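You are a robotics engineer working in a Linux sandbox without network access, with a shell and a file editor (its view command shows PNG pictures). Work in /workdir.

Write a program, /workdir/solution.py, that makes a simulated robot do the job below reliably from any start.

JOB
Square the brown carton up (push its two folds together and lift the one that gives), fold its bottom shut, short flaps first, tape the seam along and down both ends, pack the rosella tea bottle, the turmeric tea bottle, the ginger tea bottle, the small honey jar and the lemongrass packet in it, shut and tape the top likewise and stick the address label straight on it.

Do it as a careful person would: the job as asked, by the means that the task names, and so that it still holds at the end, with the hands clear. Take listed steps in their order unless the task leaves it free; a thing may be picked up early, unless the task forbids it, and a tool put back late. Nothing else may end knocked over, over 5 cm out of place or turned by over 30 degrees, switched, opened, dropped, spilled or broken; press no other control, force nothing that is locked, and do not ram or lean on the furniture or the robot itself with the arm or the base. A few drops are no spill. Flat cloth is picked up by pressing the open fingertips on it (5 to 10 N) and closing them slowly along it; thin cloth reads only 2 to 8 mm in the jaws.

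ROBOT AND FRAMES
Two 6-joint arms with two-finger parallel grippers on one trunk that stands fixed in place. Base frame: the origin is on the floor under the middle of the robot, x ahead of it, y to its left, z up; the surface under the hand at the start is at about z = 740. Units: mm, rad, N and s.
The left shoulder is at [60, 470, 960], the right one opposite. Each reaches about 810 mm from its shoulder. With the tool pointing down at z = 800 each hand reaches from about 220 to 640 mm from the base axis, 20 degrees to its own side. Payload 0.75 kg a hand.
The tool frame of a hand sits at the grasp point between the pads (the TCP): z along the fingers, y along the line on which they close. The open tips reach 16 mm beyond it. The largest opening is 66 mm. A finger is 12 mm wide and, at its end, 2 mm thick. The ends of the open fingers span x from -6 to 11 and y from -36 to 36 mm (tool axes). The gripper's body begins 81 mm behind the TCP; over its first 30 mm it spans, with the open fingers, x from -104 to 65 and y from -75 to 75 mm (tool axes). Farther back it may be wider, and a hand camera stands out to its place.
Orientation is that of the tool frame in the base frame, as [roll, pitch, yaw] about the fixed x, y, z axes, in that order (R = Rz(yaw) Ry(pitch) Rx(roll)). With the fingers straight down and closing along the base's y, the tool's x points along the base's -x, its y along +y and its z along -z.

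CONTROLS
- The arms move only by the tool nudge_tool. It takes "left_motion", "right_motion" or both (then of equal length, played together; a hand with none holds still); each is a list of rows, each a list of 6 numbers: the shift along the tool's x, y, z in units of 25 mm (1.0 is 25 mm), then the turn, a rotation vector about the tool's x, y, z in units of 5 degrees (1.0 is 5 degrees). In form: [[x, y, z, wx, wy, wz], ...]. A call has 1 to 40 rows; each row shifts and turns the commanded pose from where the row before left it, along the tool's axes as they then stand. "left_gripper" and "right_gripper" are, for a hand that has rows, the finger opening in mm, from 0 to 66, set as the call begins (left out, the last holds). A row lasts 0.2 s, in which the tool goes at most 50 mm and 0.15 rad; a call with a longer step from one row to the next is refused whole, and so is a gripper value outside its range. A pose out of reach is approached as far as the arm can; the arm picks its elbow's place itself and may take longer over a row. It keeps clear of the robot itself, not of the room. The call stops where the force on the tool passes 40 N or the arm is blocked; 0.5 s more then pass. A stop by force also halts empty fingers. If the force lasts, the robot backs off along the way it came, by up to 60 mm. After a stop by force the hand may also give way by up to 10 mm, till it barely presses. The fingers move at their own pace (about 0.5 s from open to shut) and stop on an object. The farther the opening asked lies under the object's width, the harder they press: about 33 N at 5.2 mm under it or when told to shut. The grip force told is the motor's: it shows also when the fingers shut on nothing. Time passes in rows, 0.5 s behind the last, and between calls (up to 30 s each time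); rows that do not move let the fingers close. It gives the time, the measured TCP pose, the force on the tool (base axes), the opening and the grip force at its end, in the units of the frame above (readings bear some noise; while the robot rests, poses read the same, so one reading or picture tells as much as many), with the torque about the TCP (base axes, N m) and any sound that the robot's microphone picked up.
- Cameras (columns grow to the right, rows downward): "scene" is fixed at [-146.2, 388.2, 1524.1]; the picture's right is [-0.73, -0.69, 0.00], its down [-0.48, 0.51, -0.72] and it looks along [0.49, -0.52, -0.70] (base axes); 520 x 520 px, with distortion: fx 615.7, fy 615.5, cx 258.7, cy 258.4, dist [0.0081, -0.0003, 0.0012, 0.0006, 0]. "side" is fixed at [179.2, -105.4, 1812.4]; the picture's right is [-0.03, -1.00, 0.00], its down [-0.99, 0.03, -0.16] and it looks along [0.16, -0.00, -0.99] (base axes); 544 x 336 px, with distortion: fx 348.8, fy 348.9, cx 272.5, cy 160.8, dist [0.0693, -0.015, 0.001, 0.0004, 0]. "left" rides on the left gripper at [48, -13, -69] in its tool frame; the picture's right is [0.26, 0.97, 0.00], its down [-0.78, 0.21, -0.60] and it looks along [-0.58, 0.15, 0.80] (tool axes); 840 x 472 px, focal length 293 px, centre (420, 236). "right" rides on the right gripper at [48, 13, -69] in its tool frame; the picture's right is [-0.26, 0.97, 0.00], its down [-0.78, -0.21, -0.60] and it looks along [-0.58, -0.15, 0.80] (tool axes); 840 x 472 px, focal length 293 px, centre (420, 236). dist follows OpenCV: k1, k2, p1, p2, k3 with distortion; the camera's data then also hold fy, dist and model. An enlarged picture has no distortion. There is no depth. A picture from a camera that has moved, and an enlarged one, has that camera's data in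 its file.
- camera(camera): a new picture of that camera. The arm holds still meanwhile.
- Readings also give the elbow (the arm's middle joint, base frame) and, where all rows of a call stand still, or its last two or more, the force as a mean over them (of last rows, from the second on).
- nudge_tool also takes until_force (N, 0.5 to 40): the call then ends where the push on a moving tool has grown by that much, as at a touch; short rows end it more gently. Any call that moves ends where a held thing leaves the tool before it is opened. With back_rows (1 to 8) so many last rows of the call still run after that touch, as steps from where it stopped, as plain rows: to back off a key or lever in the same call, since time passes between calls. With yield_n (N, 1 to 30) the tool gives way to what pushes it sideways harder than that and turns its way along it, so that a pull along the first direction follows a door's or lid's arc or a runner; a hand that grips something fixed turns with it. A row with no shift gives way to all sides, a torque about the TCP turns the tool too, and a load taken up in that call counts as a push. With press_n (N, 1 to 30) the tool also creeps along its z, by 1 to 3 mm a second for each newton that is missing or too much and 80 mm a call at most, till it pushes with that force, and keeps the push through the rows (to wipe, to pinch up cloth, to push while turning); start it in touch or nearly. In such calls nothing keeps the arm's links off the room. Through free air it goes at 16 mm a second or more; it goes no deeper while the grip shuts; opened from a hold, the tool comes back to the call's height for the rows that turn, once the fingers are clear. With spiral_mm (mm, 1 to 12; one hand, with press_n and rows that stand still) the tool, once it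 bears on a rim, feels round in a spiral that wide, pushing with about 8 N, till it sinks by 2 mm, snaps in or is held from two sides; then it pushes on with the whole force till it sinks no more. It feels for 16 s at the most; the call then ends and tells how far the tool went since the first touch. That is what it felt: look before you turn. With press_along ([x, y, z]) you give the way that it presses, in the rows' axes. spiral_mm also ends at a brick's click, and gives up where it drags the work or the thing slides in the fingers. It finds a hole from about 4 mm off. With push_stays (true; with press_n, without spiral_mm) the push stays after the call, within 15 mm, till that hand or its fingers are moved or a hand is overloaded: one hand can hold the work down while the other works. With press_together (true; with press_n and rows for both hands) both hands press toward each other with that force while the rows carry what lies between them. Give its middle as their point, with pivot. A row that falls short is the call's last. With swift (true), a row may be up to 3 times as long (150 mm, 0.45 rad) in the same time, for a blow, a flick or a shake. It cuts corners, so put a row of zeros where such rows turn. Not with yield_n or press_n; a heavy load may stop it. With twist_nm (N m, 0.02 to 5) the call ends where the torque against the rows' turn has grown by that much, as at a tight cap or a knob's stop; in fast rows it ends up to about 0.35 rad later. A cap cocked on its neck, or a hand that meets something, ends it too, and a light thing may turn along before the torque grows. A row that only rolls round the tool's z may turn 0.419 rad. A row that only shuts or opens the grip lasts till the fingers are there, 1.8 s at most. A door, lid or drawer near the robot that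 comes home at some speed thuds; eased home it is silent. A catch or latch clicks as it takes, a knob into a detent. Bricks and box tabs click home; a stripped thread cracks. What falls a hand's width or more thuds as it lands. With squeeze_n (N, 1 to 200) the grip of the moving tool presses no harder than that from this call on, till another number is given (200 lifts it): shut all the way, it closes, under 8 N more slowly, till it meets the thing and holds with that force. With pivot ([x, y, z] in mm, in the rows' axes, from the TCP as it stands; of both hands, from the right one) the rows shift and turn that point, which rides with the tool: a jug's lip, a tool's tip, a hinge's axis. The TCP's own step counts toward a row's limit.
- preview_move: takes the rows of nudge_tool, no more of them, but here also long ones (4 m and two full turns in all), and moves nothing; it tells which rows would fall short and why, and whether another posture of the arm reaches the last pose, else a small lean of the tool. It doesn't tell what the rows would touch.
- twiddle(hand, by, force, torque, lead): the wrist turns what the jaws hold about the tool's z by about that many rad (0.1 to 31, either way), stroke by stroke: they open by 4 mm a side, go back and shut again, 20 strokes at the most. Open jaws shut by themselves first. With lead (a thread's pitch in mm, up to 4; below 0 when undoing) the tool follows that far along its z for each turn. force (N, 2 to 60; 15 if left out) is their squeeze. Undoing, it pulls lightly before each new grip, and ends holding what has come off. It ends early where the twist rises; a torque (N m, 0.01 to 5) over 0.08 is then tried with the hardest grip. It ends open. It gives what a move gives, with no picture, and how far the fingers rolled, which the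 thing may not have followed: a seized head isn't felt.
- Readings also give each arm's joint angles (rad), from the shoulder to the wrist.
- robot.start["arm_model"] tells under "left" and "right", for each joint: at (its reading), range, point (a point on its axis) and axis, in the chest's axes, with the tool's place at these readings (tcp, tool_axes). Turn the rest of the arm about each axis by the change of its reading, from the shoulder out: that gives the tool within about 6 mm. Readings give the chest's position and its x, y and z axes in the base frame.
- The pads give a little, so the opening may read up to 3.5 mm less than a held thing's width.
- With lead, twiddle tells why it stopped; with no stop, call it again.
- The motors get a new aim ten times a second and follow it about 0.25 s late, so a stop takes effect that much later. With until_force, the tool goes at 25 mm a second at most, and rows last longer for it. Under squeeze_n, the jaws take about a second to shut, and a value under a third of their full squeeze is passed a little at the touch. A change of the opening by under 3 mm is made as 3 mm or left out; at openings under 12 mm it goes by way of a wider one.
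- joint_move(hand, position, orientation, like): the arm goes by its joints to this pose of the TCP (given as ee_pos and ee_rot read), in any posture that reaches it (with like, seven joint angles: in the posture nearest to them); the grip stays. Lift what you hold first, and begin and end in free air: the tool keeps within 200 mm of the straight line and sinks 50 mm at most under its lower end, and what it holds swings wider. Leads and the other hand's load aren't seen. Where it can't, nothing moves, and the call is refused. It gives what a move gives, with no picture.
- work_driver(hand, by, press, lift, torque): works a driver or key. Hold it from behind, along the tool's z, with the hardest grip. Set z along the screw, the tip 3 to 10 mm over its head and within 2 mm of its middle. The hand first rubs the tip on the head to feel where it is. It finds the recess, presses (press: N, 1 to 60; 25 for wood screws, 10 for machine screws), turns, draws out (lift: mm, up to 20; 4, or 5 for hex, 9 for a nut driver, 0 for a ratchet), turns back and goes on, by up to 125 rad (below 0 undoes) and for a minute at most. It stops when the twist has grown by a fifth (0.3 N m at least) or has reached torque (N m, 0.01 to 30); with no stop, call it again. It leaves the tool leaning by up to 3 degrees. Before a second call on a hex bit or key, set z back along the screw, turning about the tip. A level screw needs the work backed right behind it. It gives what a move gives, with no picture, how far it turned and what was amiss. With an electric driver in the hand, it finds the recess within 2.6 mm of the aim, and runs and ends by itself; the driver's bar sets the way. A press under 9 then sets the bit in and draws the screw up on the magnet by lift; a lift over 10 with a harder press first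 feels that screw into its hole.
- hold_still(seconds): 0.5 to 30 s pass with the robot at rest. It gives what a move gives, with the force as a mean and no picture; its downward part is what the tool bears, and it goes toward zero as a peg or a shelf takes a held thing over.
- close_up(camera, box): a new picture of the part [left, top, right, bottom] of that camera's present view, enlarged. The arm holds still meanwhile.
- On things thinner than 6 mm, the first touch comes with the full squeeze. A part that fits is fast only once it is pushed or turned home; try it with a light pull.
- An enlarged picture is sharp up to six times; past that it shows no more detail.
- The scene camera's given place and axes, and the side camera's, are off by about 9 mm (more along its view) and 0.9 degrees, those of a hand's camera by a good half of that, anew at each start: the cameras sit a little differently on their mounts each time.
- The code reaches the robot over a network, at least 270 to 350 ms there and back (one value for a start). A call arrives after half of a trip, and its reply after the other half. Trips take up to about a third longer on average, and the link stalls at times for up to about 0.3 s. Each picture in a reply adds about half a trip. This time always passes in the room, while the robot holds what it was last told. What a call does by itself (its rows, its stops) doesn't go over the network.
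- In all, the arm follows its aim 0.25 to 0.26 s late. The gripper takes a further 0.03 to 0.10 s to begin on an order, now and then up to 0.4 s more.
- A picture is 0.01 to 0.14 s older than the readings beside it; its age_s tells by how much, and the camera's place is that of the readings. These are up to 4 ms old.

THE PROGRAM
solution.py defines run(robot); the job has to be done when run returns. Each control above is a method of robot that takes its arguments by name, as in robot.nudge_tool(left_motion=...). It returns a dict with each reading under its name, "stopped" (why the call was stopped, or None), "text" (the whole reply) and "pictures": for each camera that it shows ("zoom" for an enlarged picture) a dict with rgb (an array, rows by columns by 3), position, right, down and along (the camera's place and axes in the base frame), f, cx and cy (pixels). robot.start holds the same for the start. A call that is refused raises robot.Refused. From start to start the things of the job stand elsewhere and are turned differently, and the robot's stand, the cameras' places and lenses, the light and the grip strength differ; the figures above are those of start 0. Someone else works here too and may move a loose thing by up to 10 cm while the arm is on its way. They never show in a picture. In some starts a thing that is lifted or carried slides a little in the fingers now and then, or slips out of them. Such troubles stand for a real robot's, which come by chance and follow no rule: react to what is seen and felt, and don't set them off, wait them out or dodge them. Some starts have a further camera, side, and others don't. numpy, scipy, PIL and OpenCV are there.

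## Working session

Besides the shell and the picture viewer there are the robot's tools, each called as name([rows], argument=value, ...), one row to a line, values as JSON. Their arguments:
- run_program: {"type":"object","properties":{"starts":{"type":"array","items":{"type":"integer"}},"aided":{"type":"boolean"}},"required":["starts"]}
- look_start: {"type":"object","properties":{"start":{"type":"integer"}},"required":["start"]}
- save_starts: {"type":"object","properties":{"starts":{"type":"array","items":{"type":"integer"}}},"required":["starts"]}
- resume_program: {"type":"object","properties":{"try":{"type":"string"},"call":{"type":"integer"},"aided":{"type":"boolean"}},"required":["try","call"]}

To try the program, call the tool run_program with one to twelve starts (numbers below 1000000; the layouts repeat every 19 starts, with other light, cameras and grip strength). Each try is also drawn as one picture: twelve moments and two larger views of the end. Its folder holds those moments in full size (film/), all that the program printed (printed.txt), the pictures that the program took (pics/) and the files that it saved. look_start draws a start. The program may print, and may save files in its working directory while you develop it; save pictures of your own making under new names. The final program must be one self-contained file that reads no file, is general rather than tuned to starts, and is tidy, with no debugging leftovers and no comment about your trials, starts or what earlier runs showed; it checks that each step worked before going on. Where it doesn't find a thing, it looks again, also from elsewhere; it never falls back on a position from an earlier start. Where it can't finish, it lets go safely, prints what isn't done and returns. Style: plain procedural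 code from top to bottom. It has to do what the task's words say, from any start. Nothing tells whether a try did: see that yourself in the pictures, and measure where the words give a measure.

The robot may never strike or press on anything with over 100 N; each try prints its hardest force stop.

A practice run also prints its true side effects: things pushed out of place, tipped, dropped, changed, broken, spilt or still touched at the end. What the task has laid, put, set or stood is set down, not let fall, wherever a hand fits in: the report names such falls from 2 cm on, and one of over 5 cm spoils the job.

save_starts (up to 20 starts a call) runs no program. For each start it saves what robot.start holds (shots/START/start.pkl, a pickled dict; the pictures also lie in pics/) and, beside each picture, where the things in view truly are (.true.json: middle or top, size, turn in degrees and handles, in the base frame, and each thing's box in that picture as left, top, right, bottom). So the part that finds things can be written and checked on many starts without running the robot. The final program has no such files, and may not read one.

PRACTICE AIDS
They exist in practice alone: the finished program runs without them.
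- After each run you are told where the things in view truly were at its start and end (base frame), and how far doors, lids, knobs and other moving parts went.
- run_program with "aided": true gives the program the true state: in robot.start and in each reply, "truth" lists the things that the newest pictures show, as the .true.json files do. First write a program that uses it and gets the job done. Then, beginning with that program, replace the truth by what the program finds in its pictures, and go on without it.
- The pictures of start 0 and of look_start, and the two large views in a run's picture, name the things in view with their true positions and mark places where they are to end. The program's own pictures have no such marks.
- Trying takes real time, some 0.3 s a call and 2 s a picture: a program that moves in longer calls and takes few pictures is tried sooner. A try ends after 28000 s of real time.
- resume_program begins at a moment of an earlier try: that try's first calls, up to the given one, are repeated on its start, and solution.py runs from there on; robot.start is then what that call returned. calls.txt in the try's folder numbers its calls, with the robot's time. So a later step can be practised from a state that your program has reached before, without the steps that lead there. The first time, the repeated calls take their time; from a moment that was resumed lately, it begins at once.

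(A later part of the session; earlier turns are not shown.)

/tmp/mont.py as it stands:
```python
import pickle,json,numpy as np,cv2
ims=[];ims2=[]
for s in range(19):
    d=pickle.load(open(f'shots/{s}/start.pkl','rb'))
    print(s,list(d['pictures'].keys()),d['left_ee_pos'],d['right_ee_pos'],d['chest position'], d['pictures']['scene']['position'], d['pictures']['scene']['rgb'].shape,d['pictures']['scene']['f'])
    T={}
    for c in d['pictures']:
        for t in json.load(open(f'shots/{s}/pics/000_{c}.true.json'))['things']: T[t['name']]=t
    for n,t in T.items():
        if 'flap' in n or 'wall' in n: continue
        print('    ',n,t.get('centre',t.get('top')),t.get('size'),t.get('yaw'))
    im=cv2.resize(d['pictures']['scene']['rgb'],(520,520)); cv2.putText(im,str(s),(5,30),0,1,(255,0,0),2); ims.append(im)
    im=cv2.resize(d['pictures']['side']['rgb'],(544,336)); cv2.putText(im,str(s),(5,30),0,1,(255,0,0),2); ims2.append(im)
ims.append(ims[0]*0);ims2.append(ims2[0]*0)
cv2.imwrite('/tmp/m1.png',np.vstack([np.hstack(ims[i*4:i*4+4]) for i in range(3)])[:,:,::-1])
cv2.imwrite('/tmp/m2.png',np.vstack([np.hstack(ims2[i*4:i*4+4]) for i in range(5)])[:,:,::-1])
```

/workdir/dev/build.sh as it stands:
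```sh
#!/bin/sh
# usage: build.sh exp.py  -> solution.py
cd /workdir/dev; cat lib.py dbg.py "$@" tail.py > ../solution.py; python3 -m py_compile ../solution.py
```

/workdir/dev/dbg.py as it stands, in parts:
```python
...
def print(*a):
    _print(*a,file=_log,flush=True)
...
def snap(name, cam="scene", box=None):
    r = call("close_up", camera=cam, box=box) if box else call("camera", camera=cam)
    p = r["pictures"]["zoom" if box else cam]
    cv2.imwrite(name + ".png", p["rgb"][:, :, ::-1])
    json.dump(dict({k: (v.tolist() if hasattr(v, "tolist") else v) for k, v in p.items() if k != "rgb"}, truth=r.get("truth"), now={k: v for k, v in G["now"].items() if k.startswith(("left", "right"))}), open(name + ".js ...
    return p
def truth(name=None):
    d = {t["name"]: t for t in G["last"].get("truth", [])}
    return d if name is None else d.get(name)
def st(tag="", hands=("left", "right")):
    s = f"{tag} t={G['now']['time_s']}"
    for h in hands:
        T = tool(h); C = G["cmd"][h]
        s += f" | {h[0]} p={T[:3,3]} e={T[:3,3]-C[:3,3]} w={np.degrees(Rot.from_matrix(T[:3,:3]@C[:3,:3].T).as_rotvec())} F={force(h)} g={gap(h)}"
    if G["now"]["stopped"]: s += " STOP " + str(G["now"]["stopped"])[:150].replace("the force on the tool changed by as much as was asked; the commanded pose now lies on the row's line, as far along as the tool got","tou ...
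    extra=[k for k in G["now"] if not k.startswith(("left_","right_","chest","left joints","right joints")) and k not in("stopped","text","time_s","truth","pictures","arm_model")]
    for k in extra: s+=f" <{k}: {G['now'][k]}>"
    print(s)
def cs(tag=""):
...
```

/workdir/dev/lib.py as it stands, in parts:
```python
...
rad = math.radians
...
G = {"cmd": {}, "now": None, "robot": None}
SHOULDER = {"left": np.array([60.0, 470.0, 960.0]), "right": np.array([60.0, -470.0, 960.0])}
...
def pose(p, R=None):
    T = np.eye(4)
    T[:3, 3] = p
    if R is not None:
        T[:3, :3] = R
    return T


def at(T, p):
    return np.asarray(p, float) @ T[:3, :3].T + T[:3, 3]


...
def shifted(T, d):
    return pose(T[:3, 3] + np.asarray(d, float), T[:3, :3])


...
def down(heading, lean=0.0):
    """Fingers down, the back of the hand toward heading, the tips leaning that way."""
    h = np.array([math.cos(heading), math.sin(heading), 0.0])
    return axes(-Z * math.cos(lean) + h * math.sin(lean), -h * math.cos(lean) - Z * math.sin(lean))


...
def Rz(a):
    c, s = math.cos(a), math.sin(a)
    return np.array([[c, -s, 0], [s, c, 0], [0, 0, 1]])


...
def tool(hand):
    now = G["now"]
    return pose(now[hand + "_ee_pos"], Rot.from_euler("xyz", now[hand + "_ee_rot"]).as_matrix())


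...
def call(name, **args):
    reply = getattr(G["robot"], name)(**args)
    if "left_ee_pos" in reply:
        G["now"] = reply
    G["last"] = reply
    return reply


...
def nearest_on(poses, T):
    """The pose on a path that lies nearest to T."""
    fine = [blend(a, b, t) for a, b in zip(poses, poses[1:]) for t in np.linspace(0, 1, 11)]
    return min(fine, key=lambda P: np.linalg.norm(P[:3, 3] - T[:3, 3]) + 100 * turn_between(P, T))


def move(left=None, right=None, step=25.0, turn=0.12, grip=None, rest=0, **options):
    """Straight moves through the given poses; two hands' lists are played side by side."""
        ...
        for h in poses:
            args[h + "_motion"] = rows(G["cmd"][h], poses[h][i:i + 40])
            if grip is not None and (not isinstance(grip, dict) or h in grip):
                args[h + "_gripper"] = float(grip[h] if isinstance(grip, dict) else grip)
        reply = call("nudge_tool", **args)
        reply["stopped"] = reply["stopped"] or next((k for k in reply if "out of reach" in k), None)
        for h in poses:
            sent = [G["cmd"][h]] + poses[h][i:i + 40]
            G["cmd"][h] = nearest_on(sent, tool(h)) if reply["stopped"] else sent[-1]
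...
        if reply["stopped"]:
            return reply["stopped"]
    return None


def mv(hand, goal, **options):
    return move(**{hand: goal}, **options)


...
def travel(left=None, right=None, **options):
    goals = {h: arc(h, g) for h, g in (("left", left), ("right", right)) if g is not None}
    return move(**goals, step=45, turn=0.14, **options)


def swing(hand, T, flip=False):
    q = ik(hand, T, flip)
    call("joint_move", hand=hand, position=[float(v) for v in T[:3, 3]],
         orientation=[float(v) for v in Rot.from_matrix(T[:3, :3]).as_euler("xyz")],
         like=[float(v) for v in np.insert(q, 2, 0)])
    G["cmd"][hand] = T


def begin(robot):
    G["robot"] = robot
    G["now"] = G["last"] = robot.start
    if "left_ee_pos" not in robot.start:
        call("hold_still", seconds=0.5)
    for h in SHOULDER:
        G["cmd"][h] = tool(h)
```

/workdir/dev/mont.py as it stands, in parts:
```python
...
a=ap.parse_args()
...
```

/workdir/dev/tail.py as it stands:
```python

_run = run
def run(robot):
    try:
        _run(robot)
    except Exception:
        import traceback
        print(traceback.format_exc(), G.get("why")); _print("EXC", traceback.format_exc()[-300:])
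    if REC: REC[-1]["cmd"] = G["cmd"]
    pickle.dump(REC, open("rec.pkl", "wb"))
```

```bash
cd /workdir/dev
python3 - <<'E'
s=open('lib.py').read()
s=s.replace('''            G["cmd"][h] = nearest_on(sent, tool(h)) if reply["stopped"] else sent[-1]
''','''            G["cmd"][h] = nearest_on(sent, tool(h)) if reply["stopped"] else sent[-1]
        if "now the measured one" in (reply["stopped"] or ""):
            G["cmd"] = {h: tool(h) for h in SHOULDER}
''')
open('lib.py','w').write(s)
E
cat > e2.py <<'E'
def run(robot):
    begin(robot)
    RL=down(rad(-90),rad(20)); RR=down(rad(90),rad(0))
    travel(left=pose([363,75,900],RL),right=pose([363,-365,900],RR),grip=50)
    move(left=pose([363,52,780],RL),right=pose([363,-356,780],RR)); st('pre')
    mv('right',shifted(G['cmd']['right'],[0,0,-40]),step=4,until_force=4); st('touch',['right'])
    mv('left',shifted(G['cmd']['left'],[0,0,-33]),step=4); st('dn')
    mv('right',shifted(G['cmd']['right'],[0,25,0]),step=4); st('rin'); cs()
    for i in range(8):
        s=move(right=shifted(G['cmd']['right'],[0,10,0]),left=shifted(G['cmd']['left'],[0,-7,0]),step=4); st('rin'); cs()
        print(truth('brown carton left wall'))
        if s: break
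    snap('a1')
E
./build.sh e2.py
```

```text
(no output)
```

run_program(starts=[14], aided=true)

```text
start 14: the program ran to its end; ended at 20 s after 9 calls; force stops 1, the hardest at 40 N; side effects: order carton back is still touched; order carton left is still touched; picture: runs/010_start14/film.png
truly, at the start (base frame, mm): brown carton middle [363.0, -75.0, 742.0], turned -90.0 degrees; rosella tea bottle middle [421.0, 278.0, 795.0], turned 113.0 degrees; brown carton inside top [303.0, -75.0, 818.0], turned -90.0 degrees; turmeric tea bottle middle [247.0, 180.0, 795.0], turned -92.0 degrees; ginger tea bottle middle [251.0, 255.0, 795.0], turned -106.0 degrees; small honey jar middle [316.0, 140.0, 772.0], turned 88.0 degrees; lemongrass packet middle [334.0, 259.0, 770.0], turned 87.0 degrees; address label middle [478.0, 175.0, 815.0], turned -90.0 degrees; brown carton left wall middle [363.0, -40.0, 748.0], turned to 2.0 degrees (shut 90.0, open 0.0); brown carton left bottom flap middle [263.0, -40.0, 748.0], turned to 0.0 degrees (shut 90.0, open 0.0); brown carton front bottom flap middle [259.0, -75.0, 742.0], turned to 0.0 degrees (shut 90.0, open 0.0); brown carton left top flap middle [463.0, -40.0, 748.0], turned to 0.0 degrees (shut 90.0, open 0.0); brown carton front top flap middle [467.0, -75.0, 742.0], turned to 0.0 degrees (shut 90.0, open 0.0); brown carton back wall middle [363.0, -225.0, 751.0], turned to 178.0 degrees (shut 90.0, open 0.0); brown carton back bottom flap middle [259.0, -225.0, 751.0], turned to 0.0 degrees (shut 90.0, open 0.0); brown carton back top flap middle [467.0, -225.0, 751.0], turned to 0.0 degrees (shut 90.0, open 0.0)
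truly, at the end (base frame, mm): brown carton middle [367.0, -62.0, 742.0], turned -91.0 degrees; rosella tea bottle middle [421.0, 278.0, 795.0], turned 113.0 degrees; brown carton inside top [307.0, -61.0, 818.0], turned -91.0 degrees; turmeric tea bottle middle [247.0, 180.0, 795.0], turned -92.0 degrees; ginger tea bottle middle [251.0, 255.0, 795.0], turned -106.0 degrees; small honey jar middle [316.0, 140.0, 772.0], turned 88.0 degrees; lemongrass packet middle [334.0, 259.0, 770.0], turned 87.0 degrees; address label middle [478.0, 175.0, 815.0], turned -90.0 degrees; brown carton right wall middle [363.0, -247.0, 744.0], turned to 2.0 degrees (shut 90.0, open 0.0); brown carton left wall middle [368.0, -27.0, 748.0], turned to 2.0 degrees (shut 90.0, open 0.0); brown carton back wall middle [364.0, -212.0, 751.0], turned to 178.0 degrees (shut 90.0, open 0.0); brown carton right top flap middle [463.0, -249.0, 744.0], turned to -0.0 degrees (shut 90.0, open 0.0); brown carton left top flap middle [468.0, -29.0, 748.0], turned to 0.0 degrees (shut 90.0, open 0.0); brown carton left bottom flap middle [268.0, -25.0, 748.0], turned to 0.0 degrees (shut 90.0, open 0.0); brown carton right bottom flap middle [263.0, -245.0, 744.0], turned to -0.0 degrees (shut 90.0, open 0.0); blue tape gun middle [372.0, -471.0, 769.0], turned 10.0 degrees
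truly, parts that move: brown carton left wall turns from 90 (shut) to 0 (open) degrees: 2 at the start, 2 to 2 on the way, 2 at the end; brown carton left bottom flap turns from 90 (shut) to 0 (open) degrees: 0 at the start, 0 to 0 on the way, 0 at the end; brown carton front bottom flap turns from 90 (shut) to 0 (open) degrees: 0 at the start, 0 to 0 on the way, 0 at the end; brown carton left top flap turns from 90 (shut) to 0 (open) degrees: 0 at the start, 0 to 0 on the way, 0 at the end; brown carton front top flap turns from 90 (shut) to 0 (open) degrees: 0 at the start, 0 to 0 on the way, 0 at the end; brown carton back wall turns from 90 (shut) to 0 (open) degrees: 178 at the start, 178 to 178 on the way, 178 at the end; brown carton back bottom flap turns from 90 (shut) to 0 (open) degrees: 0 at the start, 0 to 0 on the way, 0 at the end; brown carton back top flap turns from 90 (shut) to 0 (open) degrees: 0 at the start, 0 to 0 on the way, 0 at the end
```

```bash
cd /workdir/dev; ./log | grep -v "^{" | sed 's/ w=[^]]*]//g; s/ g=[0-9.]*//g; s/ [bflr][bt]=-*0//g' | cut -c1-250
```

```text
pre t=7.2 | l p=[360.3 54.8 781.4] e=[-2.7 2.8 1.4] F=[-4.7 5.5 2.3] | r p=[366.2 -352.7 782.9] e=[3.2 3.3 2.9] F=[0.2 -0.3 2.4]
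touch t=9.8 | r p=[365.6 -352.1 757.1] e=[2.6 3.9 -0.1] F=[1.3 0.5 2.4] STOP stopped in row 9 (right hand): the force on the tool changed by as much as was asked; the commanded pose now lies on the row's line, as far along as t <stopped in row 9 (rig
dn t=12.6 | l p=[361.2 53.3 754.1] e=[-1.8 1.3 7.1] F=[-1.5 1. 3.6] | r p=[365.5 -352.1 757.1] e=[2.5 3.9 -0.1] F=[4.5 1.2 1.2]
rin t=14.9 | l p=[361.3 53.3 754.1] e=[-1.7 1.3 7.1] F=[-1.3 1.7 3.] | r p=[363.5 -331.7 757.9] e=[0.5 -0.7 0.7] F=[-4.3 -5.2 4.]
 C=[365.0, -63.0, 742.0] yaw=-91.0 tilt=0 bw=178 lw=2
rin t=16.3 | l p=[362.4 53.2 754.1] e=[-0.6 8.2 7.1] F=[-10.6 16. 12.6] | r p=[364.2 -331.4 757.7] e=[1.2 -10.4 0.5] F=[-6.8 -11. 4.4]
 C=[366.0, -63.0, 742.0] yaw=-91.0 tilt=0 bw=178 lw=2
rin t=17.8 | l p=[363.6 53.6 753.9] e=[0.6 15.6 6.9] F=[-16.4 26.9 21.2] | r p=[365.5 -331. 757.5] e=[2.5 -20. 0.3] F=[-7.4 -17.6 7.8]
 C=[367.0, -62.0, 742.0] yaw=-91.0 tilt=0 bw=178 lw=2
rin t=19.0 | l p=[363.6 53.4 754.2] e=[0. 0. 0.] F=[0.8 0.5 5.1] | r p=[366.4 -330.4 757.1] e=[0. 0. 0.] F=[3.2 0.1 0.7] STOP stopped in row 2 (left hand): the force on the tool passed its limit at 40 N (the readings are from after the stop); the com
 C=[367.0, -62.0, 742.0] yaw=-91.0 tilt=0 bw=178 lw=2
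```

```bash
cd /workdir/dev && sed -i 's/k.startswith(("left_","right_","chest","left joints","right joints"))/k.startswith(("left_","right_","chest","left joints","right joints","stop"))/' dbg.py && cat > e2.py <<'E'
def lw():
    return truth('brown carton left wall')['now']
def run(robot):
    begin(robot)
    first=True
    for ll,lr in((8,-8),(3,-3),(15,-15),(25,-20),(0,0),(-8,-8)):
        RL=down(rad(-90),rad(ll)); RR=down(rad(90),rad(lr))
        c=truth('brown carton'); C=pose(c['centre'],Rz(rad(c['yaw'])))
        a=at(C,[-110-16,0,0]); b=at(C,[260+20,0,0])
        def tip(p,z,R): return pose(np.r_[p[:2],z]-16*R[:,2],R)
        if first: travel(left=tip(a,860,RL),right=tip(b,860,RR),grip=50); first=False
        else: move(left=tip(a,790,RL),right=tip(b,790,RR))
        swing('left',tip(a,770,RL)); swing('right',tip(b,770,RR))
        mv('right',shifted(G['cmd']['right'],[0,0,-40]),step=4,until_force=4)
        mv('left',shifted(G['cmd']['left'],[0,0,-36]),step=4); st(f'== {ll} {lr}')
        mv('right',shifted(G['cmd']['right'],[0,55,-2]),step=4); st('rin'); cs()
        for i in range(5):
            s=move(right=shifted(G['cmd']['right'],[0,2,10]),step=4); st('up',['right']); cs()
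            if s or lw()>6: break
        if lw()>6: break
        move(right=shifted(G['cmd']['right'],[0,-10,-50]),step=8)
        move(right=shifted(G['cmd']['right'],[0,-60,0]),step=8)
        move(right=shifted(G['cmd']['right'],[0,0,40]),left=shifted(G['cmd']['left'],[0,0,40]))
    snap('a1')
E
./build.sh e2.py
```

```text
(no output)
```

run_program(starts=[14], aided=true)

```text
start 14: the program ran to its end; ended at 162 s after 85 calls; force stops 2, the hardest at 40 N; side effects: order label is still touched; picture: runs/011_start14/film.png
truly, at the start (base frame, mm): brown carton middle [363.0, -75.0, 742.0], turned -90.0 degrees; rosella tea bottle middle [421.0, 278.0, 795.0], turned 113.0 degrees; brown carton inside top [303.0, -75.0, 818.0], turned -90.0 degrees; turmeric tea bottle middle [247.0, 180.0, 795.0], turned -92.0 degrees; ginger tea bottle middle [251.0, 255.0, 795.0], turned -106.0 degrees; small honey jar middle [316.0, 140.0, 772.0], turned 88.0 degrees; lemongrass packet middle [334.0, 259.0, 770.0], turned 87.0 degrees; address label middle [478.0, 175.0, 815.0], turned -90.0 degrees; brown carton left wall middle [363.0, -40.0, 748.0], turned to 2.0 degrees (shut 90.0, open 0.0); brown carton left bottom flap middle [263.0, -40.0, 748.0], turned to 0.0 degrees (shut 90.0, open 0.0); brown carton front bottom flap middle [259.0, -75.0, 742.0], turned to 0.0 degrees (shut 90.0, open 0.0); brown carton left top flap middle [463.0, -40.0, 748.0], turned to 0.0 degrees (shut 90.0, open 0.0); brown carton front top flap middle [467.0, -75.0, 742.0], turned to 0.0 degrees (shut 90.0, open 0.0); brown carton back wall middle [363.0, -225.0, 751.0], turned to 178.0 degrees (shut 90.0, open 0.0); brown carton back bottom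 flap middle [259.0, -225.0, 751.0], turned to 0.0 degrees (shut 90.0, open 0.0); brown carton back top flap middle [467.0, -225.0, 751.0], turned to 0.0 degrees (shut 90.0, open 0.0)
truly, at the end (base frame, mm): brown carton middle [393.0, 11.0, 742.0], turned -93.0 degrees; rosella tea bottle middle [421.0, 278.0, 795.0], turned 113.0 degrees; brown carton inside top [333.0, 14.0, 818.0], turned -93.0 degrees; turmeric tea bottle middle [247.0, 180.0, 795.0], turned -92.0 degrees; ginger tea bottle middle [251.0, 255.0, 795.0], turned -106.0 degrees; small honey jar middle [315.0, 148.0, 772.0], turned 91.0 degrees; lemongrass packet middle [334.0, 259.0, 770.0], turned 87.0 degrees; address label middle [482.0, 178.0, 840.0], turned -92.0 degrees; brown carton left wall middle [395.0, 46.0, 748.0], turned to 2.0 degrees (shut 90.0, open 0.0); label feeder middle [505.0, 178.0, 777.0], turned -91.0 degrees; brown carton left bottom flap middle [295.0, 52.0, 748.0], turned to 0.0 degrees (shut 90.0, open 0.0); brown carton left top flap middle [494.0, 41.0, 748.0], turned to 0.0 degrees (shut 90.0, open 0.0); brown carton right wall middle [383.0, -174.0, 744.0], turned to 2.0 degrees (shut 90.0, open 0.0); blue tape gun middle [372.0, -471.0, 769.0], turned 10.0 degrees; brown carton front bottom flap middle [289.0, 17.0, 742.0], turned to 0.1 degrees (shut 90.0, open 0.0); brown carton front top flap middle [497.0, 6.0, 742.0], turned to 0.2 degrees (shut 90.0, open 0.0)
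truly, parts that move: brown carton left wall turns from 90 (shut) to 0 (open) degrees: 2 at the start, 2 to 2 on the way, 2 at the end; brown carton left bottom flap turns from 90 (shut) to 0 (open) degrees: 0 at the start, 0 to 0 on the way, 0 at the end; brown carton front bottom flap turns from 90 (shut) to 0 (open) degrees: 0 at the start, 0 to 0.2 on the way, 0.1 at the end; brown carton left top flap turns from 90 (shut) to 0 (open) degrees: 0 at the start, 0 to 0 on the way, 0 at the end; brown carton front top flap turns from 90 (shut) to 0 (open) degrees: 0 at the start, 0 to 0.2 on the way, 0.2 at the end; brown carton back wall turns from 90 (shut) to 0 (open) degrees: 178 at the start, 178 to 178 on the way, 178 at the end; brown carton back bottom flap turns from 90 (shut) to 0 (open) degrees: 0 at the start, 0 to 0 on the way, 0 at the end; brown carton back top flap turns from 90 (shut) to 0 (open) degrees: 0 at the start, 0 to 0 on the way, 0 at the end
```

```bash
cd /workdir/dev; ./log | grep -v "^{" | sed 's/ w=[^]]*]//g; s/ g=[0-9.]*//g; s/ [bflr][bt]=-*0//g' | cut -c1-200 | paste -sd' ' | sed 's/ \(up\|rin\|==\)/\n\1/g'
```

```text
== 8 -8 t=13.0 | l p=[363.5 52.4 754.9] e=[0.5 -0.8 5.1] F=[-1.9 2.7 6.] | r p=[360.3 -355. 757.6] e=[-2.7 -2.2 0.6] F=[-0.7 0.2 -1.1]
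rin t=16.7 | l p=[364. 53.5 754.5] e=[1. 0.3 4.7] F=[-3.5 5.6 8.3] | r p=[361.7 -331.4 757.] e=[-1.3 -33.6 2.] F=[-13.8 -22.3 19.7]  C=[368.0, -61.0, 742.0] yaw=-90.0 tilt=0 bw=178 lw=2
up t=18.2 | r p=[361.9 -329.3 758.3] e=[-1.1 -33.5 -6.7] F=[-2.7 -17.9 -1.6]  C=[368.0, -60.0, 743.0] yaw=-91.0 tilt=0 bw=178 lw=2
up t=19.6 | r p=[360.1 -328.9 763.1] e=[-2.9 -35.1 -11.9] F=[0.1 -16.5 -6.8]  C=[367.0, -60.0, 744.0] yaw=-91.0 tilt=1 bw=178 lw=2
up t=21.2 | r p=[361.9 -328.4 772.7] e=[-1.1 -36.6 -12.3] F=[0.1 -18.1 -5.9]  C=[368.0, -60.0, 747.0] yaw=-91.0 tilt=2 bw=178 lw=2
up t=22.6 | r p=[362.8 -327.4 783.8] e=[-0.2 -37.6 -11.2] F=[-0.3 -18.4 -5.4]  C=[368.0, -59.0, 750.0] yaw=-90.0 tilt=4 bw=178 lw=2
up t=24.1 | r p=[363.7 -326.3 794.4] e=[0.7 -38.5 -10.6] F=[-0.2 -19.1 -5.]  C=[368.0, -59.0, 753.0] yaw=-90.0 tilt=6 bw=178 lw=2
== 3 -3 t=38.9 | l p=[371.9 66.8 755.1] e=[-0.3 1. 5.1] F=[-4.5 7.2 9.6] | r p=[363.2 -340.4 756.8] e=[-1.9 -0.3 0.] F=[3.9 2.5 0.]
rin t=42.5 | l p=[372.3 67.7 754.8] e=[0.1 1.9 4.8] F=[-4.4 9.5 10.4] | r p=[363.8 -316.4 756.5] e=[-1.3 -31.3 1.7] F=[-14.8 -23. 21.9]  C=[375.0, -46.0, 742.0] yaw=-91.0 tilt=0 bw=178 lw=2
up t=44.1 | r p=[363.5 -315.3 757.5] e=[-1.6 -32.2 -7.3] F=[-2.8 -17.6 -1.7]  C=[375.0, -46.0, 742.0] yaw=-91.0 tilt=0 bw=178 lw=2
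up t=45.6 | r p=[362.1 -314.8 763.1] e=[-3. -33.7 -11.7] F=[-0.3 -17. -7.3]  C=[374.0, -46.0, 744.0] yaw=-91.0 tilt=1 bw=178 lw=2
up t=47.1 | r p=[363.6 -314.2 773.5] e=[-1.5 -35.1 -11.3] F=[0.4 -17. -5.6]  C=[375.0, -46.0, 747.0] yaw=-91.0 tilt=3 bw=178 lw=2
up t=48.5 | r p=[365.3 -313.3 783.8] e=[0.2 -36.2 -11.] F=[-0.3 -18.4 -4.9]  C=[375.0, -45.0, 750.0] yaw=-91.0 tilt=4 bw=178 lw=2
up t=50.0 | r p=[365.5 -312.3 793.6] e=[0.4 -37.2 -11.2] F=[-0.2 -17.7 -5.5]  C=[375.0, -45.0, 753.0] yaw=-91.0 tilt=6 bw=178 lw=2
== 15 -15 t=65.1 | l p=[377.4 83.5 754.4] e=[-0.8 1.4 4.9] F=[-7.6 9.3 13.8] | r p=[368.9 -325.7 757.9] e=[-2.2 -1.9 0.] F=[1.9 1.8 0.8]
rin t=68.9 | l p=[377.9 84.3 753.9] e=[-0.3 2.2 4.4] F=[-8.7 12.2 14.7] | r p=[371.8 -300.7 757.3] e=[0.7 -31.9 1.4] F=[-10. -20.3 12.8]  C=[382.0, -32.0, 743.0] yaw=-91.0 tilt=1 bw=178 lw=2
up t=70.4 | r p=[371.4 -299.6 758.7] e=[0.3 -32.8 -7.2] F=[-2.8 -17.1 -2.2]  C=[382.0, -31.0, 743.0] yaw=-92.0 tilt=0 bw=178 lw=2
up t=71.8 | r p=[370.8 -299.4 763.6] e=[-0.3 -34.6 -12.3] F=[-0.7 -15. -7.3]  C=[382.0, -31.0, 744.0] yaw=-92.0 tilt=1 bw=178 lw=2
up t=73.3 | r p=[371.5 -298.8 774.9] e=[0.4 -36. -11.] F=[0.5 -15. -6.2]  C=[382.0, -31.0, 748.0] yaw=-92.0 tilt=2 bw=178 lw=2
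up t=74.7 | r p=[373. -298.1 783.8] e=[1.9 -37.3 -12.1] F=[-0.1 -15.8 -5.3]  C=[383.0, -31.0, 750.0] yaw=-91.0 tilt=4 bw=178 lw=2
up t=76.2 | r p=[375.1 -296.8 794.5] e=[4. -38. -11.4] F=[-0.5 -17.7 -4.5]  C=[383.0, -30.0, 753.0] yaw=-91.0 tilt=5 bw=178 lw=2
== 25 -20 t=91.2 | l p=[389.9 83.9 782.8] e=[5.7 -15.8 34.3] F=[-15.9 13. 33.6] | r p=[372.6 -310. 757.6] e=[-4.5 -2.5 0.2] F=[-1.8 -1.2 -0.2]
rin t=94.9 | l p=[390. 83.7 782.8] e=[5.8 -16. 34.3] F=[-15.2 12.5 33.2] | r p=[376.8 -263.8 757.6] e=[-0.3 -11.3 2.2] F=[-4.5 -6.8 5.2]  C=[392.0, 5.0, 742.0] yaw=-93.0 tilt=0 bw=178 lw=2
up t=96.3 | r p=[372.8 -259.6 758.9] e=[-4.3 -9.1 -6.5] F=[-0.1 -2.4 -2.8]  C=[391.0, 8.0, 742.0] yaw=-93.0 tilt=0 bw=178 lw=2
up t=97.8 | r p=[371.3 -256.4 766.5] e=[-5.8 -7.9 -8.9] F=[1.4 -1. -5.1]  C=[391.0, 8.0, 742.0] yaw=-93.0 tilt=0 bw=178 lw=2
up t=99.3 | r p=[371.7 -254.2 775.9] e=[-5.4 -7.7 -9.5] F=[0.6 0.2 -5.]  C=[391.0, 8.0, 742.0] yaw=-93.0 tilt=0 bw=178 lw=2
up t=100.8 | r p=[372.4 -251.5 786.4] e=[-4.7 -7. -9.] F=[0.5 0.2 -5.]  C=[391.0, 8.0, 742.0] yaw=-93.0 tilt=0 bw=178 lw=2
up t=102.3 | r p=[372.6 -249.4 796.1] e=[-4.5 -6.9 -9.3] F=[0.6 0.4 -4.4]  C=[391.0, 8.0, 742.0] yaw=-93.0 tilt=0 bw=178 lw=2
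== 0 0 t=117.7 | l p=[386.9 102.1 763.2] e=[-7.7 -20.7 13.2] F=[-3. 1.4 3.9] | r p=[371.6 -283.8 756.3] e=[-1.7 -1.2 -0.1] F=[0.7 1.4 -0.3]
rin t=121.4 | l p=[394.7 110.7 761.5] e=[0.1 -12.1 11.5] F=[0.1 2.2 6.] | r p=[375.3 -259.6 756.5] e=[2. -32. 2.1] F=[-14.9 -23.8 17.8]  C=[395.0, 9.0, 742.0] yaw=-93.0 tilt=0 bw=178 lw=2
up t=122.8 | r p=[375.5 -259.5 757.7] e=[2.2 -33.9 -6.7] F=[-8.4 -20.3 0.5]  C=[395.0, 9.0, 742.0] yaw=-93.0 tilt=0 bw=178 lw=2
up t=124.3 | r p=[372.7 -258.8 759.8] e=[-0.6 -35.2 -14.6] F=[-1.8 -15. -5.4]  C=[394.0, 9.0, 742.0] yaw=-94.0 tilt=0 bw=178 lw=2
up t=125.8 | r p=[372.3 -258.1 767.9] e=[-1. -36.5 -16.5] F=[-2.5 -15.8 -6.6]  C=[394.0, 9.0, 745.0] yaw=-94.0 tilt=2 bw=178 lw=2
up t=127.2 | r p=[372.8 -257.5 777.] e=[-0.5 -37.9 -17.4] F=[-3.1 -17.3 -5.7]  C=[394.0, 10.0, 747.0] yaw=-94.0 tilt=3 bw=178 lw=2
up t=128.8 | r p=[373.7 -256.5 786.7] e=[0.4 -38.9 -17.7] F=[-3.6 -18.3 -5.5]  C=[395.0, 10.0, 750.0] yaw=-94.0 tilt=4 bw=178 lw=2
== -8 -8 t=144.3 | l p=[397.8 129.3 762.5] e=[-1.8 -4.3 12.7] F=[-11.1 9.6 21.7] | r p=[376.4 -269.7 757.2] e=[-1.9 -2.3 0.2] F=[-0.1 0.5 0.9]
rin t=147.9 | l p=[397.4 128.9 762.3] e=[0. 0. 0.] F=[-2.6 2.3 4.8] | r p=[377.7 -256.7 757.6] e=[0. 0. 0.] F=[0.2 0.8 4.7] STOP stopped in row 14 (right hand): the force on the tool passed its limit   C=[393.0, 12.0, 742.0] yaw=-93.0 tilt=0 bw=178 lw=2
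up t=149.3 | r p=[375.8 -257.8 760.2] e=[-1.9 -3.1 -7.4] F=[2.9 0.9 -5.1]  C=[393.0, 12.0, 742.0] yaw=-93.0 tilt=0 bw=178 lw=2
up t=150.8 | r p=[374.9 -256.7 769.9] e=[-2.8 -4. -7.7] F=[1. 0.5 -6.2]  C=[393.0, 12.0, 742.0] yaw=-93.0 tilt=0 bw=178 lw=2
up t=152.3 | r p=[373.8 -255. 780.] e=[-3.9 -4.3 -7.6] F=[0.4 0. -5.5]  C=[393.0, 12.0, 742.0] yaw=-93.0 tilt=0 bw=178 lw=2
up t=153.7 | r p=[375.1 -252.5 789.2] e=[-2.6 -3.8 -8.4] F=[-0.1 0.2 -5.]  C=[393.0, 12.0, 742.0] yaw=-93.0 tilt=0 bw=178 lw=2
up t=155.2 | r p=[375.7 -250.5 799.4] e=[-2. -3.8 -8.2] F=[1. 1. -4.1]  C=[393.0, 12.0, 742.0] yaw=-93.0 tilt=0 bw=178 lw=2
```

```bash
cd /workdir/dev && cat > e2.py <<'E'
def lw():
    return truth('brown carton left wall')['now']
def run(robot):
    begin(robot)
    RL=down(rad(-90),rad(5)); RR=down(rad(90),rad(-3))
    c=truth('brown carton'); C=pose(c['centre'],Rz(rad(c['yaw'])))
    a=at(C,[-110-12,0,0]); b=at(C,[260+20,0,0])
    def tip(p,z,R): return pose(np.r_[p[:2],z]-16*R[:,2],R)
    travel(left=tip(a,860,RL),right=tip(b,860,RR),grip=50)
    swing('left',tip(a,770,RL)); swing('right',tip(b,770,RR))
    mv('right',shifted(G['cmd']['right'],[0,0,-40]),step=4,until_force=4)
    mv('left',shifted(G['cmd']['left'],[0,0,-37]),step=4); st('==')
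    mv('right',shifted(G['cmd']['right'],[0,50,-2]),step=8); st('rin'); cs()
    mv('right',shifted(G['cmd']['right'],[0,0,22]),step=8); st('up'); cs()
    snap('l','left'); snap('r','right')
    for f in (20,25,30,30):
        r=call('nudge_tool',right_motion=[[0]*6]*8,press_n=f,press_along=[-1,0,0],push_stays=True); st(f'press{f}'); cs()
        if lw()>5 or r['stopped']: break
    snap('r2','right')
E
./build.sh e2.py
```

```text
(no output)
```

run_program(starts=[14], aided=true)

```text
start 14: the program ran to its end; ended at 29 s after 14 calls; force stops 0; side effects: order carton is still touched; order carton back is still touched; order carton left is still touched; picture: runs/012_start14/film.png
truly, at the start (base frame, mm): brown carton middle [363.0, -75.0, 742.0], turned -90.0 degrees; rosella tea bottle middle [421.0, 278.0, 795.0], turned 113.0 degrees; brown carton inside top [303.0, -75.0, 818.0], turned -90.0 degrees; turmeric tea bottle middle [247.0, 180.0, 795.0], turned -92.0 degrees; ginger tea bottle middle [251.0, 255.0, 795.0], turned -106.0 degrees; small honey jar middle [316.0, 140.0, 772.0], turned 88.0 degrees; lemongrass packet middle [334.0, 259.0, 770.0], turned 87.0 degrees; address label middle [478.0, 175.0, 815.0], turned -90.0 degrees; brown carton left wall middle [363.0, -40.0, 748.0], turned to 2.0 degrees (shut 90.0, open 0.0); brown carton left bottom flap middle [263.0, -40.0, 748.0], turned to 0.0 degrees (shut 90.0, open 0.0); brown carton front bottom flap middle [259.0, -75.0, 742.0], turned to 0.0 degrees (shut 90.0, open 0.0); brown carton left top flap middle [463.0, -40.0, 748.0], turned to 0.0 degrees (shut 90.0, open 0.0); brown carton front top flap middle [467.0, -75.0, 742.0], turned to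 0.0 degrees (shut 90.0, open 0.0); brown carton back wall middle [363.0, -225.0, 751.0], turned to 178.0 degrees (shut 90.0, open 0.0); brown carton back bottom flap middle [259.0, -225.0, 751.0], turned to 0.0 degrees (shut 90.0, open 0.0); brown carton back top flap middle [467.0, -225.0, 751.0], turned to 0.0 degrees (shut 90.0, open 0.0)
truly, at the end (base frame, mm): brown carton middle [374.0, -55.0, 746.0], turned -90.0 degrees; rosella tea bottle middle [421.0, 278.0, 795.0], turned 113.0 degrees; brown carton inside top [314.0, -52.0, 822.0], turned -90.0 degrees; turmeric tea bottle middle [247.0, 180.0, 795.0], turned -92.0 degrees; ginger tea bottle middle [251.0, 255.0, 795.0], turned -106.0 degrees; small honey jar middle [316.0, 140.0, 772.0], turned 88.0 degrees; lemongrass packet middle [334.0, 259.0, 770.0], turned 87.0 degrees; address label middle [478.0, 175.0, 815.0], turned -90.0 degrees; brown carton left wall middle [374.0, -19.0, 751.0], turned to 2.1 degrees (shut 90.0, open 0.0); brown carton right wall middle [374.0, -240.0, 755.0], turned to 2.1 degrees (shut 90.0, open 0.0); brown carton back wall middle [374.0, -204.0, 760.0], turned to 178.0 degrees (shut 90.0, open 0.0); brown carton right bottom flap middle [274.0, -240.0, 755.0], turned to -0.0 degrees (shut 90.0, open 0.0); brown carton left bottom flap middle [274.0, -20.0, 751.0], turned to 0.0 degrees (shut 90.0, open 0.0); brown carton left top flap middle [473.0, -19.0, 751.0], turned to 0.0 degrees (shut 90.0, open 0.0); brown carton right top flap middle [474.0, -239.0, 755.0], turned to -0.0 degrees (shut 90.0, open 0.0); blue tape gun middle [372.0, -471.0, 769.0], turned 10.0 degrees
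truly, parts that move: brown carton left wall turns from 90 (shut) to 0 (open) degrees: 2 at the start, 2 to 2.1 on the way, 2.1 at the end; brown carton left bottom flap turns from 90 (shut) to 0 (open) degrees: 0 at the start, 0 to 0 on the way, 0 at the end; brown carton front bottom flap turns from 90 (shut) to 0 (open) degrees: 0 at the start, 0 to 0 on the way, 0 at the end; brown carton left top flap turns from 90 (shut) to 0 (open) degrees: 0 at the start, 0 to 0 on the way, 0 at the end; brown carton front top flap turns from 90 (shut) to 0 (open) degrees: 0 at the start, 0 to 0 on the way, 0 at the end; brown carton back wall turns from 90 (shut) to 0 (open) degrees: 178 at the start, 178 to 178 on the way, 178 at the end; brown carton back bottom flap turns from 90 (shut) to 0 (open) degrees: 0 at the start, 0 to 0 on the way, 0 at the end; brown carton back top flap turns from 90 (shut) to 0 (open) degrees: 0 at the start, 0 to 0 on the way, 0 at the end
```

```bash
cd /workdir/dev; ./log | sed 's/ w=[^]]*]//g; s/ g=[0-9.]*//g; s/ [bflr][bt]=-*0//g' | cut -c1-400; ./mont.py -c 3 -w 520 l:200,60,640,330 r:200,60,640,330 r2:200,60,640,330
```

```text
== t=13.4 | l p=[364.4 47.8 754.8] e=[1.4 -0.6 5.9] F=[-0.2 2.1 7.6] | r p=[360.9 -354.4 756.6] e=[-2.1 -0.2 -0.2] F=[3.1 0.8 -1.2]
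rin t=15.7 | l p=[365. 48.7 754.8] e=[2. 0.3 5.9] F=[-2.1 4.8 7.6] | r p=[361.4 -335.1 756.6] e=[-1.6 -30.9 1.8] F=[-13.4 -21.3 20.]
 C=[366.0, -65.0, 742.0] yaw=-90.0 tilt=0 bw=178 lw=2
up t=17.2 | l p=[364.9 48.9 754.8] e=[1.9 0.5 5.9] F=[-2.9 6.3 11.5] | r p=[358.5 -333.5 765.9] e=[-4.5 -29.3 -10.9] F=[0. -14. -5.8]
 C=[365.0, -65.0, 745.0] yaw=-91.0 tilt=1 bw=178 lw=2
press20 t=20.9 | l p=[364.9 50.2 754.7] e=[1.9 1.8 5.8] F=[-5.6 9.2 13.3] | r p=[363.7 -331.6 769.5] e=[0.7 -27.4 -7.3] F=[-4.8 -24.7 0.5]
 C=[367.0, -62.0, 746.0] yaw=-90.0 tilt=2 bw=178 lw=2 rw=2
press25 t=23.3 | l p=[367.9 52.9 754.7] e=[4.9 4.5 5.8] F=[-3.9 9.5 12.3] | r p=[367.5 -328.4 771.8] e=[4.5 -24.2 -5.] F=[-5.7 -27.5 3.7]
 C=[370.0, -59.0, 746.0] yaw=-90.0 tilt=2 bw=178 lw=2 rw=2
press30 t=25.8 | l p=[371.4 56.3 754.6] e=[8.4 7.9 5.7] F=[-3.6 11.8 14.7] | r p=[370.2 -324.7 770.5] e=[7.2 -20.5 -6.3] F=[-6.9 -31.4 3.5]
 C=[373.0, -56.0, 746.0] yaw=-90.0 tilt=2 bw=178 lw=2 rw=2
press30 t=28.2 | l p=[372. 57.4 754.4] e=[9. 9. 5.5] F=[-3.7 12.2 15.6] | r p=[371.3 -324. 769.6] e=[8.3 -19.8 -7.2] F=[-6.7 -33.7 4.3]
 C=[374.0, -55.0, 746.0] yaw=-90.0 tilt=2 bw=178 lw=2 rw=2
/workdir/runs/012_start14 3
```

View /tmp/a.png

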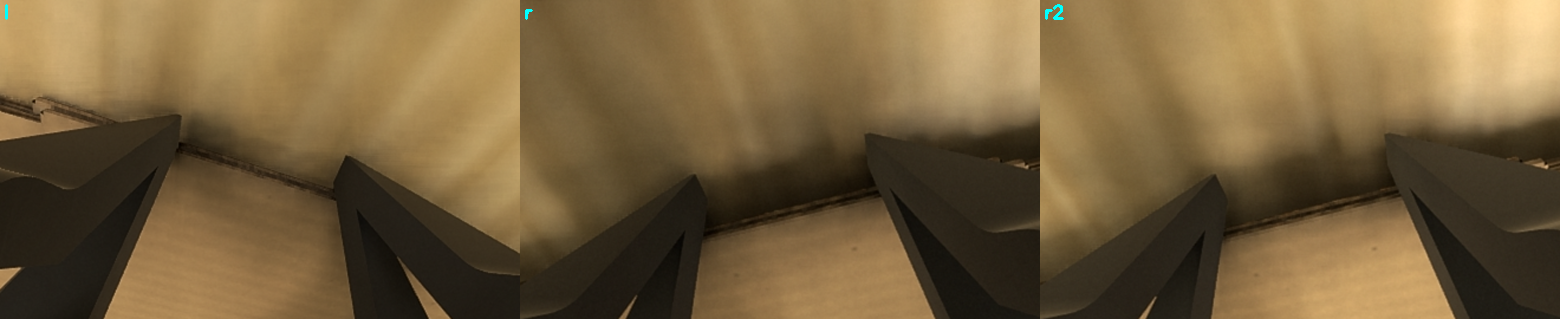

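```bash
cd /workdir/dev && cat > e2.py <<'E'
def lw():
    return truth('brown carton left wall')['now']
def run(robot):
    begin(robot)
    RL=down(rad(-90),rad(14)); RR=down(rad(90),rad(15))
    def tip(p,z,R): return pose(np.r_[p[:2],z]-16*R[:,2],R)
    first=True
    for hover in (6.5,8,5):
        c=truth('brown carton'); C=pose(c['centre'],Rz(rad(c['yaw'])))
        a=at(C,[-110-14,0,0]); b=at(C,[260+18,0,0])
        if first: travel(left=tip(a,860,RL),right=tip(b,860,RR),grip=50); first=False
        swing('left',tip(a,770,RL)); swing('right',tip(b,770,RR))
        mv('right',shifted(G['cmd']['right'],[0,0,-40]),step=4,until_force=4); z0=tool('right')[2,3]
        mv('left',shifted(G['cmd']['left'],[0,0,-40]),step=6); st('==')
        for i in range(4):
            e=z0+hover-tool('right')[2,3]
            if abs(e)<.6: break
            mv('right',shifted(G['cmd']['right'],[0,2,e*(1 if i else 1.5)]),step=8); st('hover',['right'])
        mv('right',shifted(G['cmd']['right'],[0,45,0]),step=8); st('rin'); cs()
        snap(f'r{hover}','right',[300,120,540,255]); 
        mv('right',shifted(G['cmd']['right'],[0,0,12]),step=8); st('up'); cs()
        if lw()>5: break
        r=call('nudge_tool',right_motion=[[0]*6]*14,press_n=28,press_along=[-1,0,.27],push_stays=True); st(f'press'); cs()
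        if lw()>5: break
        G['cmd']['right']=shifted(tool('right'),[0,50,0])
        move(right=shifted(G['cmd']['right'],[0,-20,-14]),step=8)
        move(right=shifted(G['cmd']['right'],[0,-60,0]),step=8)
        move(right=shifted(G['cmd']['right'],[0,0,30]),left=shifted(G['cmd']['left'],[0,-30,5]),step=8)
        move(left=shifted(G['cmd']['left'],[0,10,30]))
    snap('s')
E
./build.sh e2.py
```

```text
(no output)
```

run_program(starts=[14], aided=true)

```text
start 14: the program ran to its end; ended at 80 s after 45 calls; force stops 3, the hardest at 43 N; side effects: order carton back is still touched; picture: runs/013_start14/film.png
truly, at the start (base frame, mm): brown carton middle [363.0, -75.0, 742.0], turned -90.0 degrees; rosella tea bottle middle [421.0, 278.0, 795.0], turned 113.0 degrees; brown carton inside top [303.0, -75.0, 818.0], turned -90.0 degrees; turmeric tea bottle middle [247.0, 180.0, 795.0], turned -92.0 degrees; ginger tea bottle middle [251.0, 255.0, 795.0], turned -106.0 degrees; small honey jar middle [316.0, 140.0, 772.0], turned 88.0 degrees; lemongrass packet middle [334.0, 259.0, 770.0], turned 87.0 degrees; address label middle [478.0, 175.0, 815.0], turned -90.0 degrees; brown carton left wall middle [363.0, -40.0, 748.0], turned to 2.0 degrees (shut 90.0, open 0.0); brown carton left bottom flap middle [263.0, -40.0, 748.0], turned to 0.0 degrees (shut 90.0, open 0.0); brown carton front bottom flap middle [259.0, -75.0, 742.0], turned to 0.0 degrees (shut 90.0, open 0.0); brown carton left top flap middle [463.0, -40.0, 748.0], turned to 0.0 degrees (shut 90.0, open 0.0); brown carton front top flap middle [467.0, -75.0, 742.0], turned to 0.0 degrees (shut 90.0, open 0.0); brown carton back wall middle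 [363.0, -225.0, 751.0], turned to 178.0 degrees (shut 90.0, open 0.0); brown carton back bottom flap middle [259.0, -225.0, 751.0], turned to 0.0 degrees (shut 90.0, open 0.0); brown carton back top flap middle [467.0, -225.0, 751.0], turned to 0.0 degrees (shut 90.0, open 0.0)
truly, at the end (base frame, mm): brown carton middle [358.0, -118.0, 742.0], turned -90.0 degrees; rosella tea bottle middle [421.0, 278.0, 795.0], turned 113.0 degrees; brown carton inside top [298.0, -118.0, 819.0], turned -90.0 degrees; turmeric tea bottle middle [247.0, 180.0, 795.0], turned -92.0 degrees; ginger tea bottle middle [251.0, 255.0, 795.0], turned -106.0 degrees; small honey jar middle [316.0, 140.0, 772.0], turned 88.0 degrees; lemongrass packet middle [334.0, 259.0, 770.0], turned 87.0 degrees; address label middle [478.0, 175.0, 815.0], turned -90.0 degrees; brown carton right wall middle [359.0, -303.0, 744.0], turned to 2.0 degrees (shut 90.0, open 0.0); brown carton back wall middle [359.0, -268.0, 751.0], turned to 178.0 degrees (shut 90.0, open 0.0); brown carton right top flap middle [459.0, -302.0, 744.0], turned to 0.0 degrees (shut 90.0, open 0.0); brown carton left wall middle [358.0, -83.0, 749.0], turned to 2.0 degrees (shut 90.0, open 0.0); brown carton back top flap middle [462.0, -267.0, 751.0], turned to 0.0 degrees (shut 90.0, open 0.0); brown carton back bottom flap middle [255.0, -268.0, 751.0], turned to 0.0 degrees (shut 90.0, open 0.0); brown carton left top flap middle [458.0, -82.0, 749.0], turned to 0.0 degrees (shut 90.0, open 0.0); blue tape gun middle [372.0, -492.0, 769.0], turned 7.0 degrees
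truly, parts that move: brown carton left wall turns from 90 (shut) to 0 (open) degrees: 2 at the start, 2 to 2 on the way, 2 at the end; brown carton left bottom flap turns from 90 (shut) to 0 (open) degrees: 0 at the start, 0 to 0 on the way, 0 at the end; brown carton front bottom flap turns from 90 (shut) to 0 (open) degrees: 0 at the start, 0 to 0 on the way, 0 at the end; brown carton left top flap turns from 90 (shut) to 0 (open) degrees: 0 at the start, 0 to 0 on the way, 0 at the end; brown carton front top flap turns from 90 (shut) to 0 (open) degrees: 0 at the start, 0 to 0 on the way, 0 at the end; brown carton back wall turns from 90 (shut) to 0 (open) degrees: 178 at the start, 178 to 178 on the way, 178 at the end; brown carton back bottom flap turns from 90 (shut) to 0 (open) degrees: 0 at the start, 0 to 0 on the way, 0 at the end; brown carton back top flap turns from 90 (shut) to 0 (open) degrees: 0 at the start, 0 to 0 on the way, 0 at the end
```

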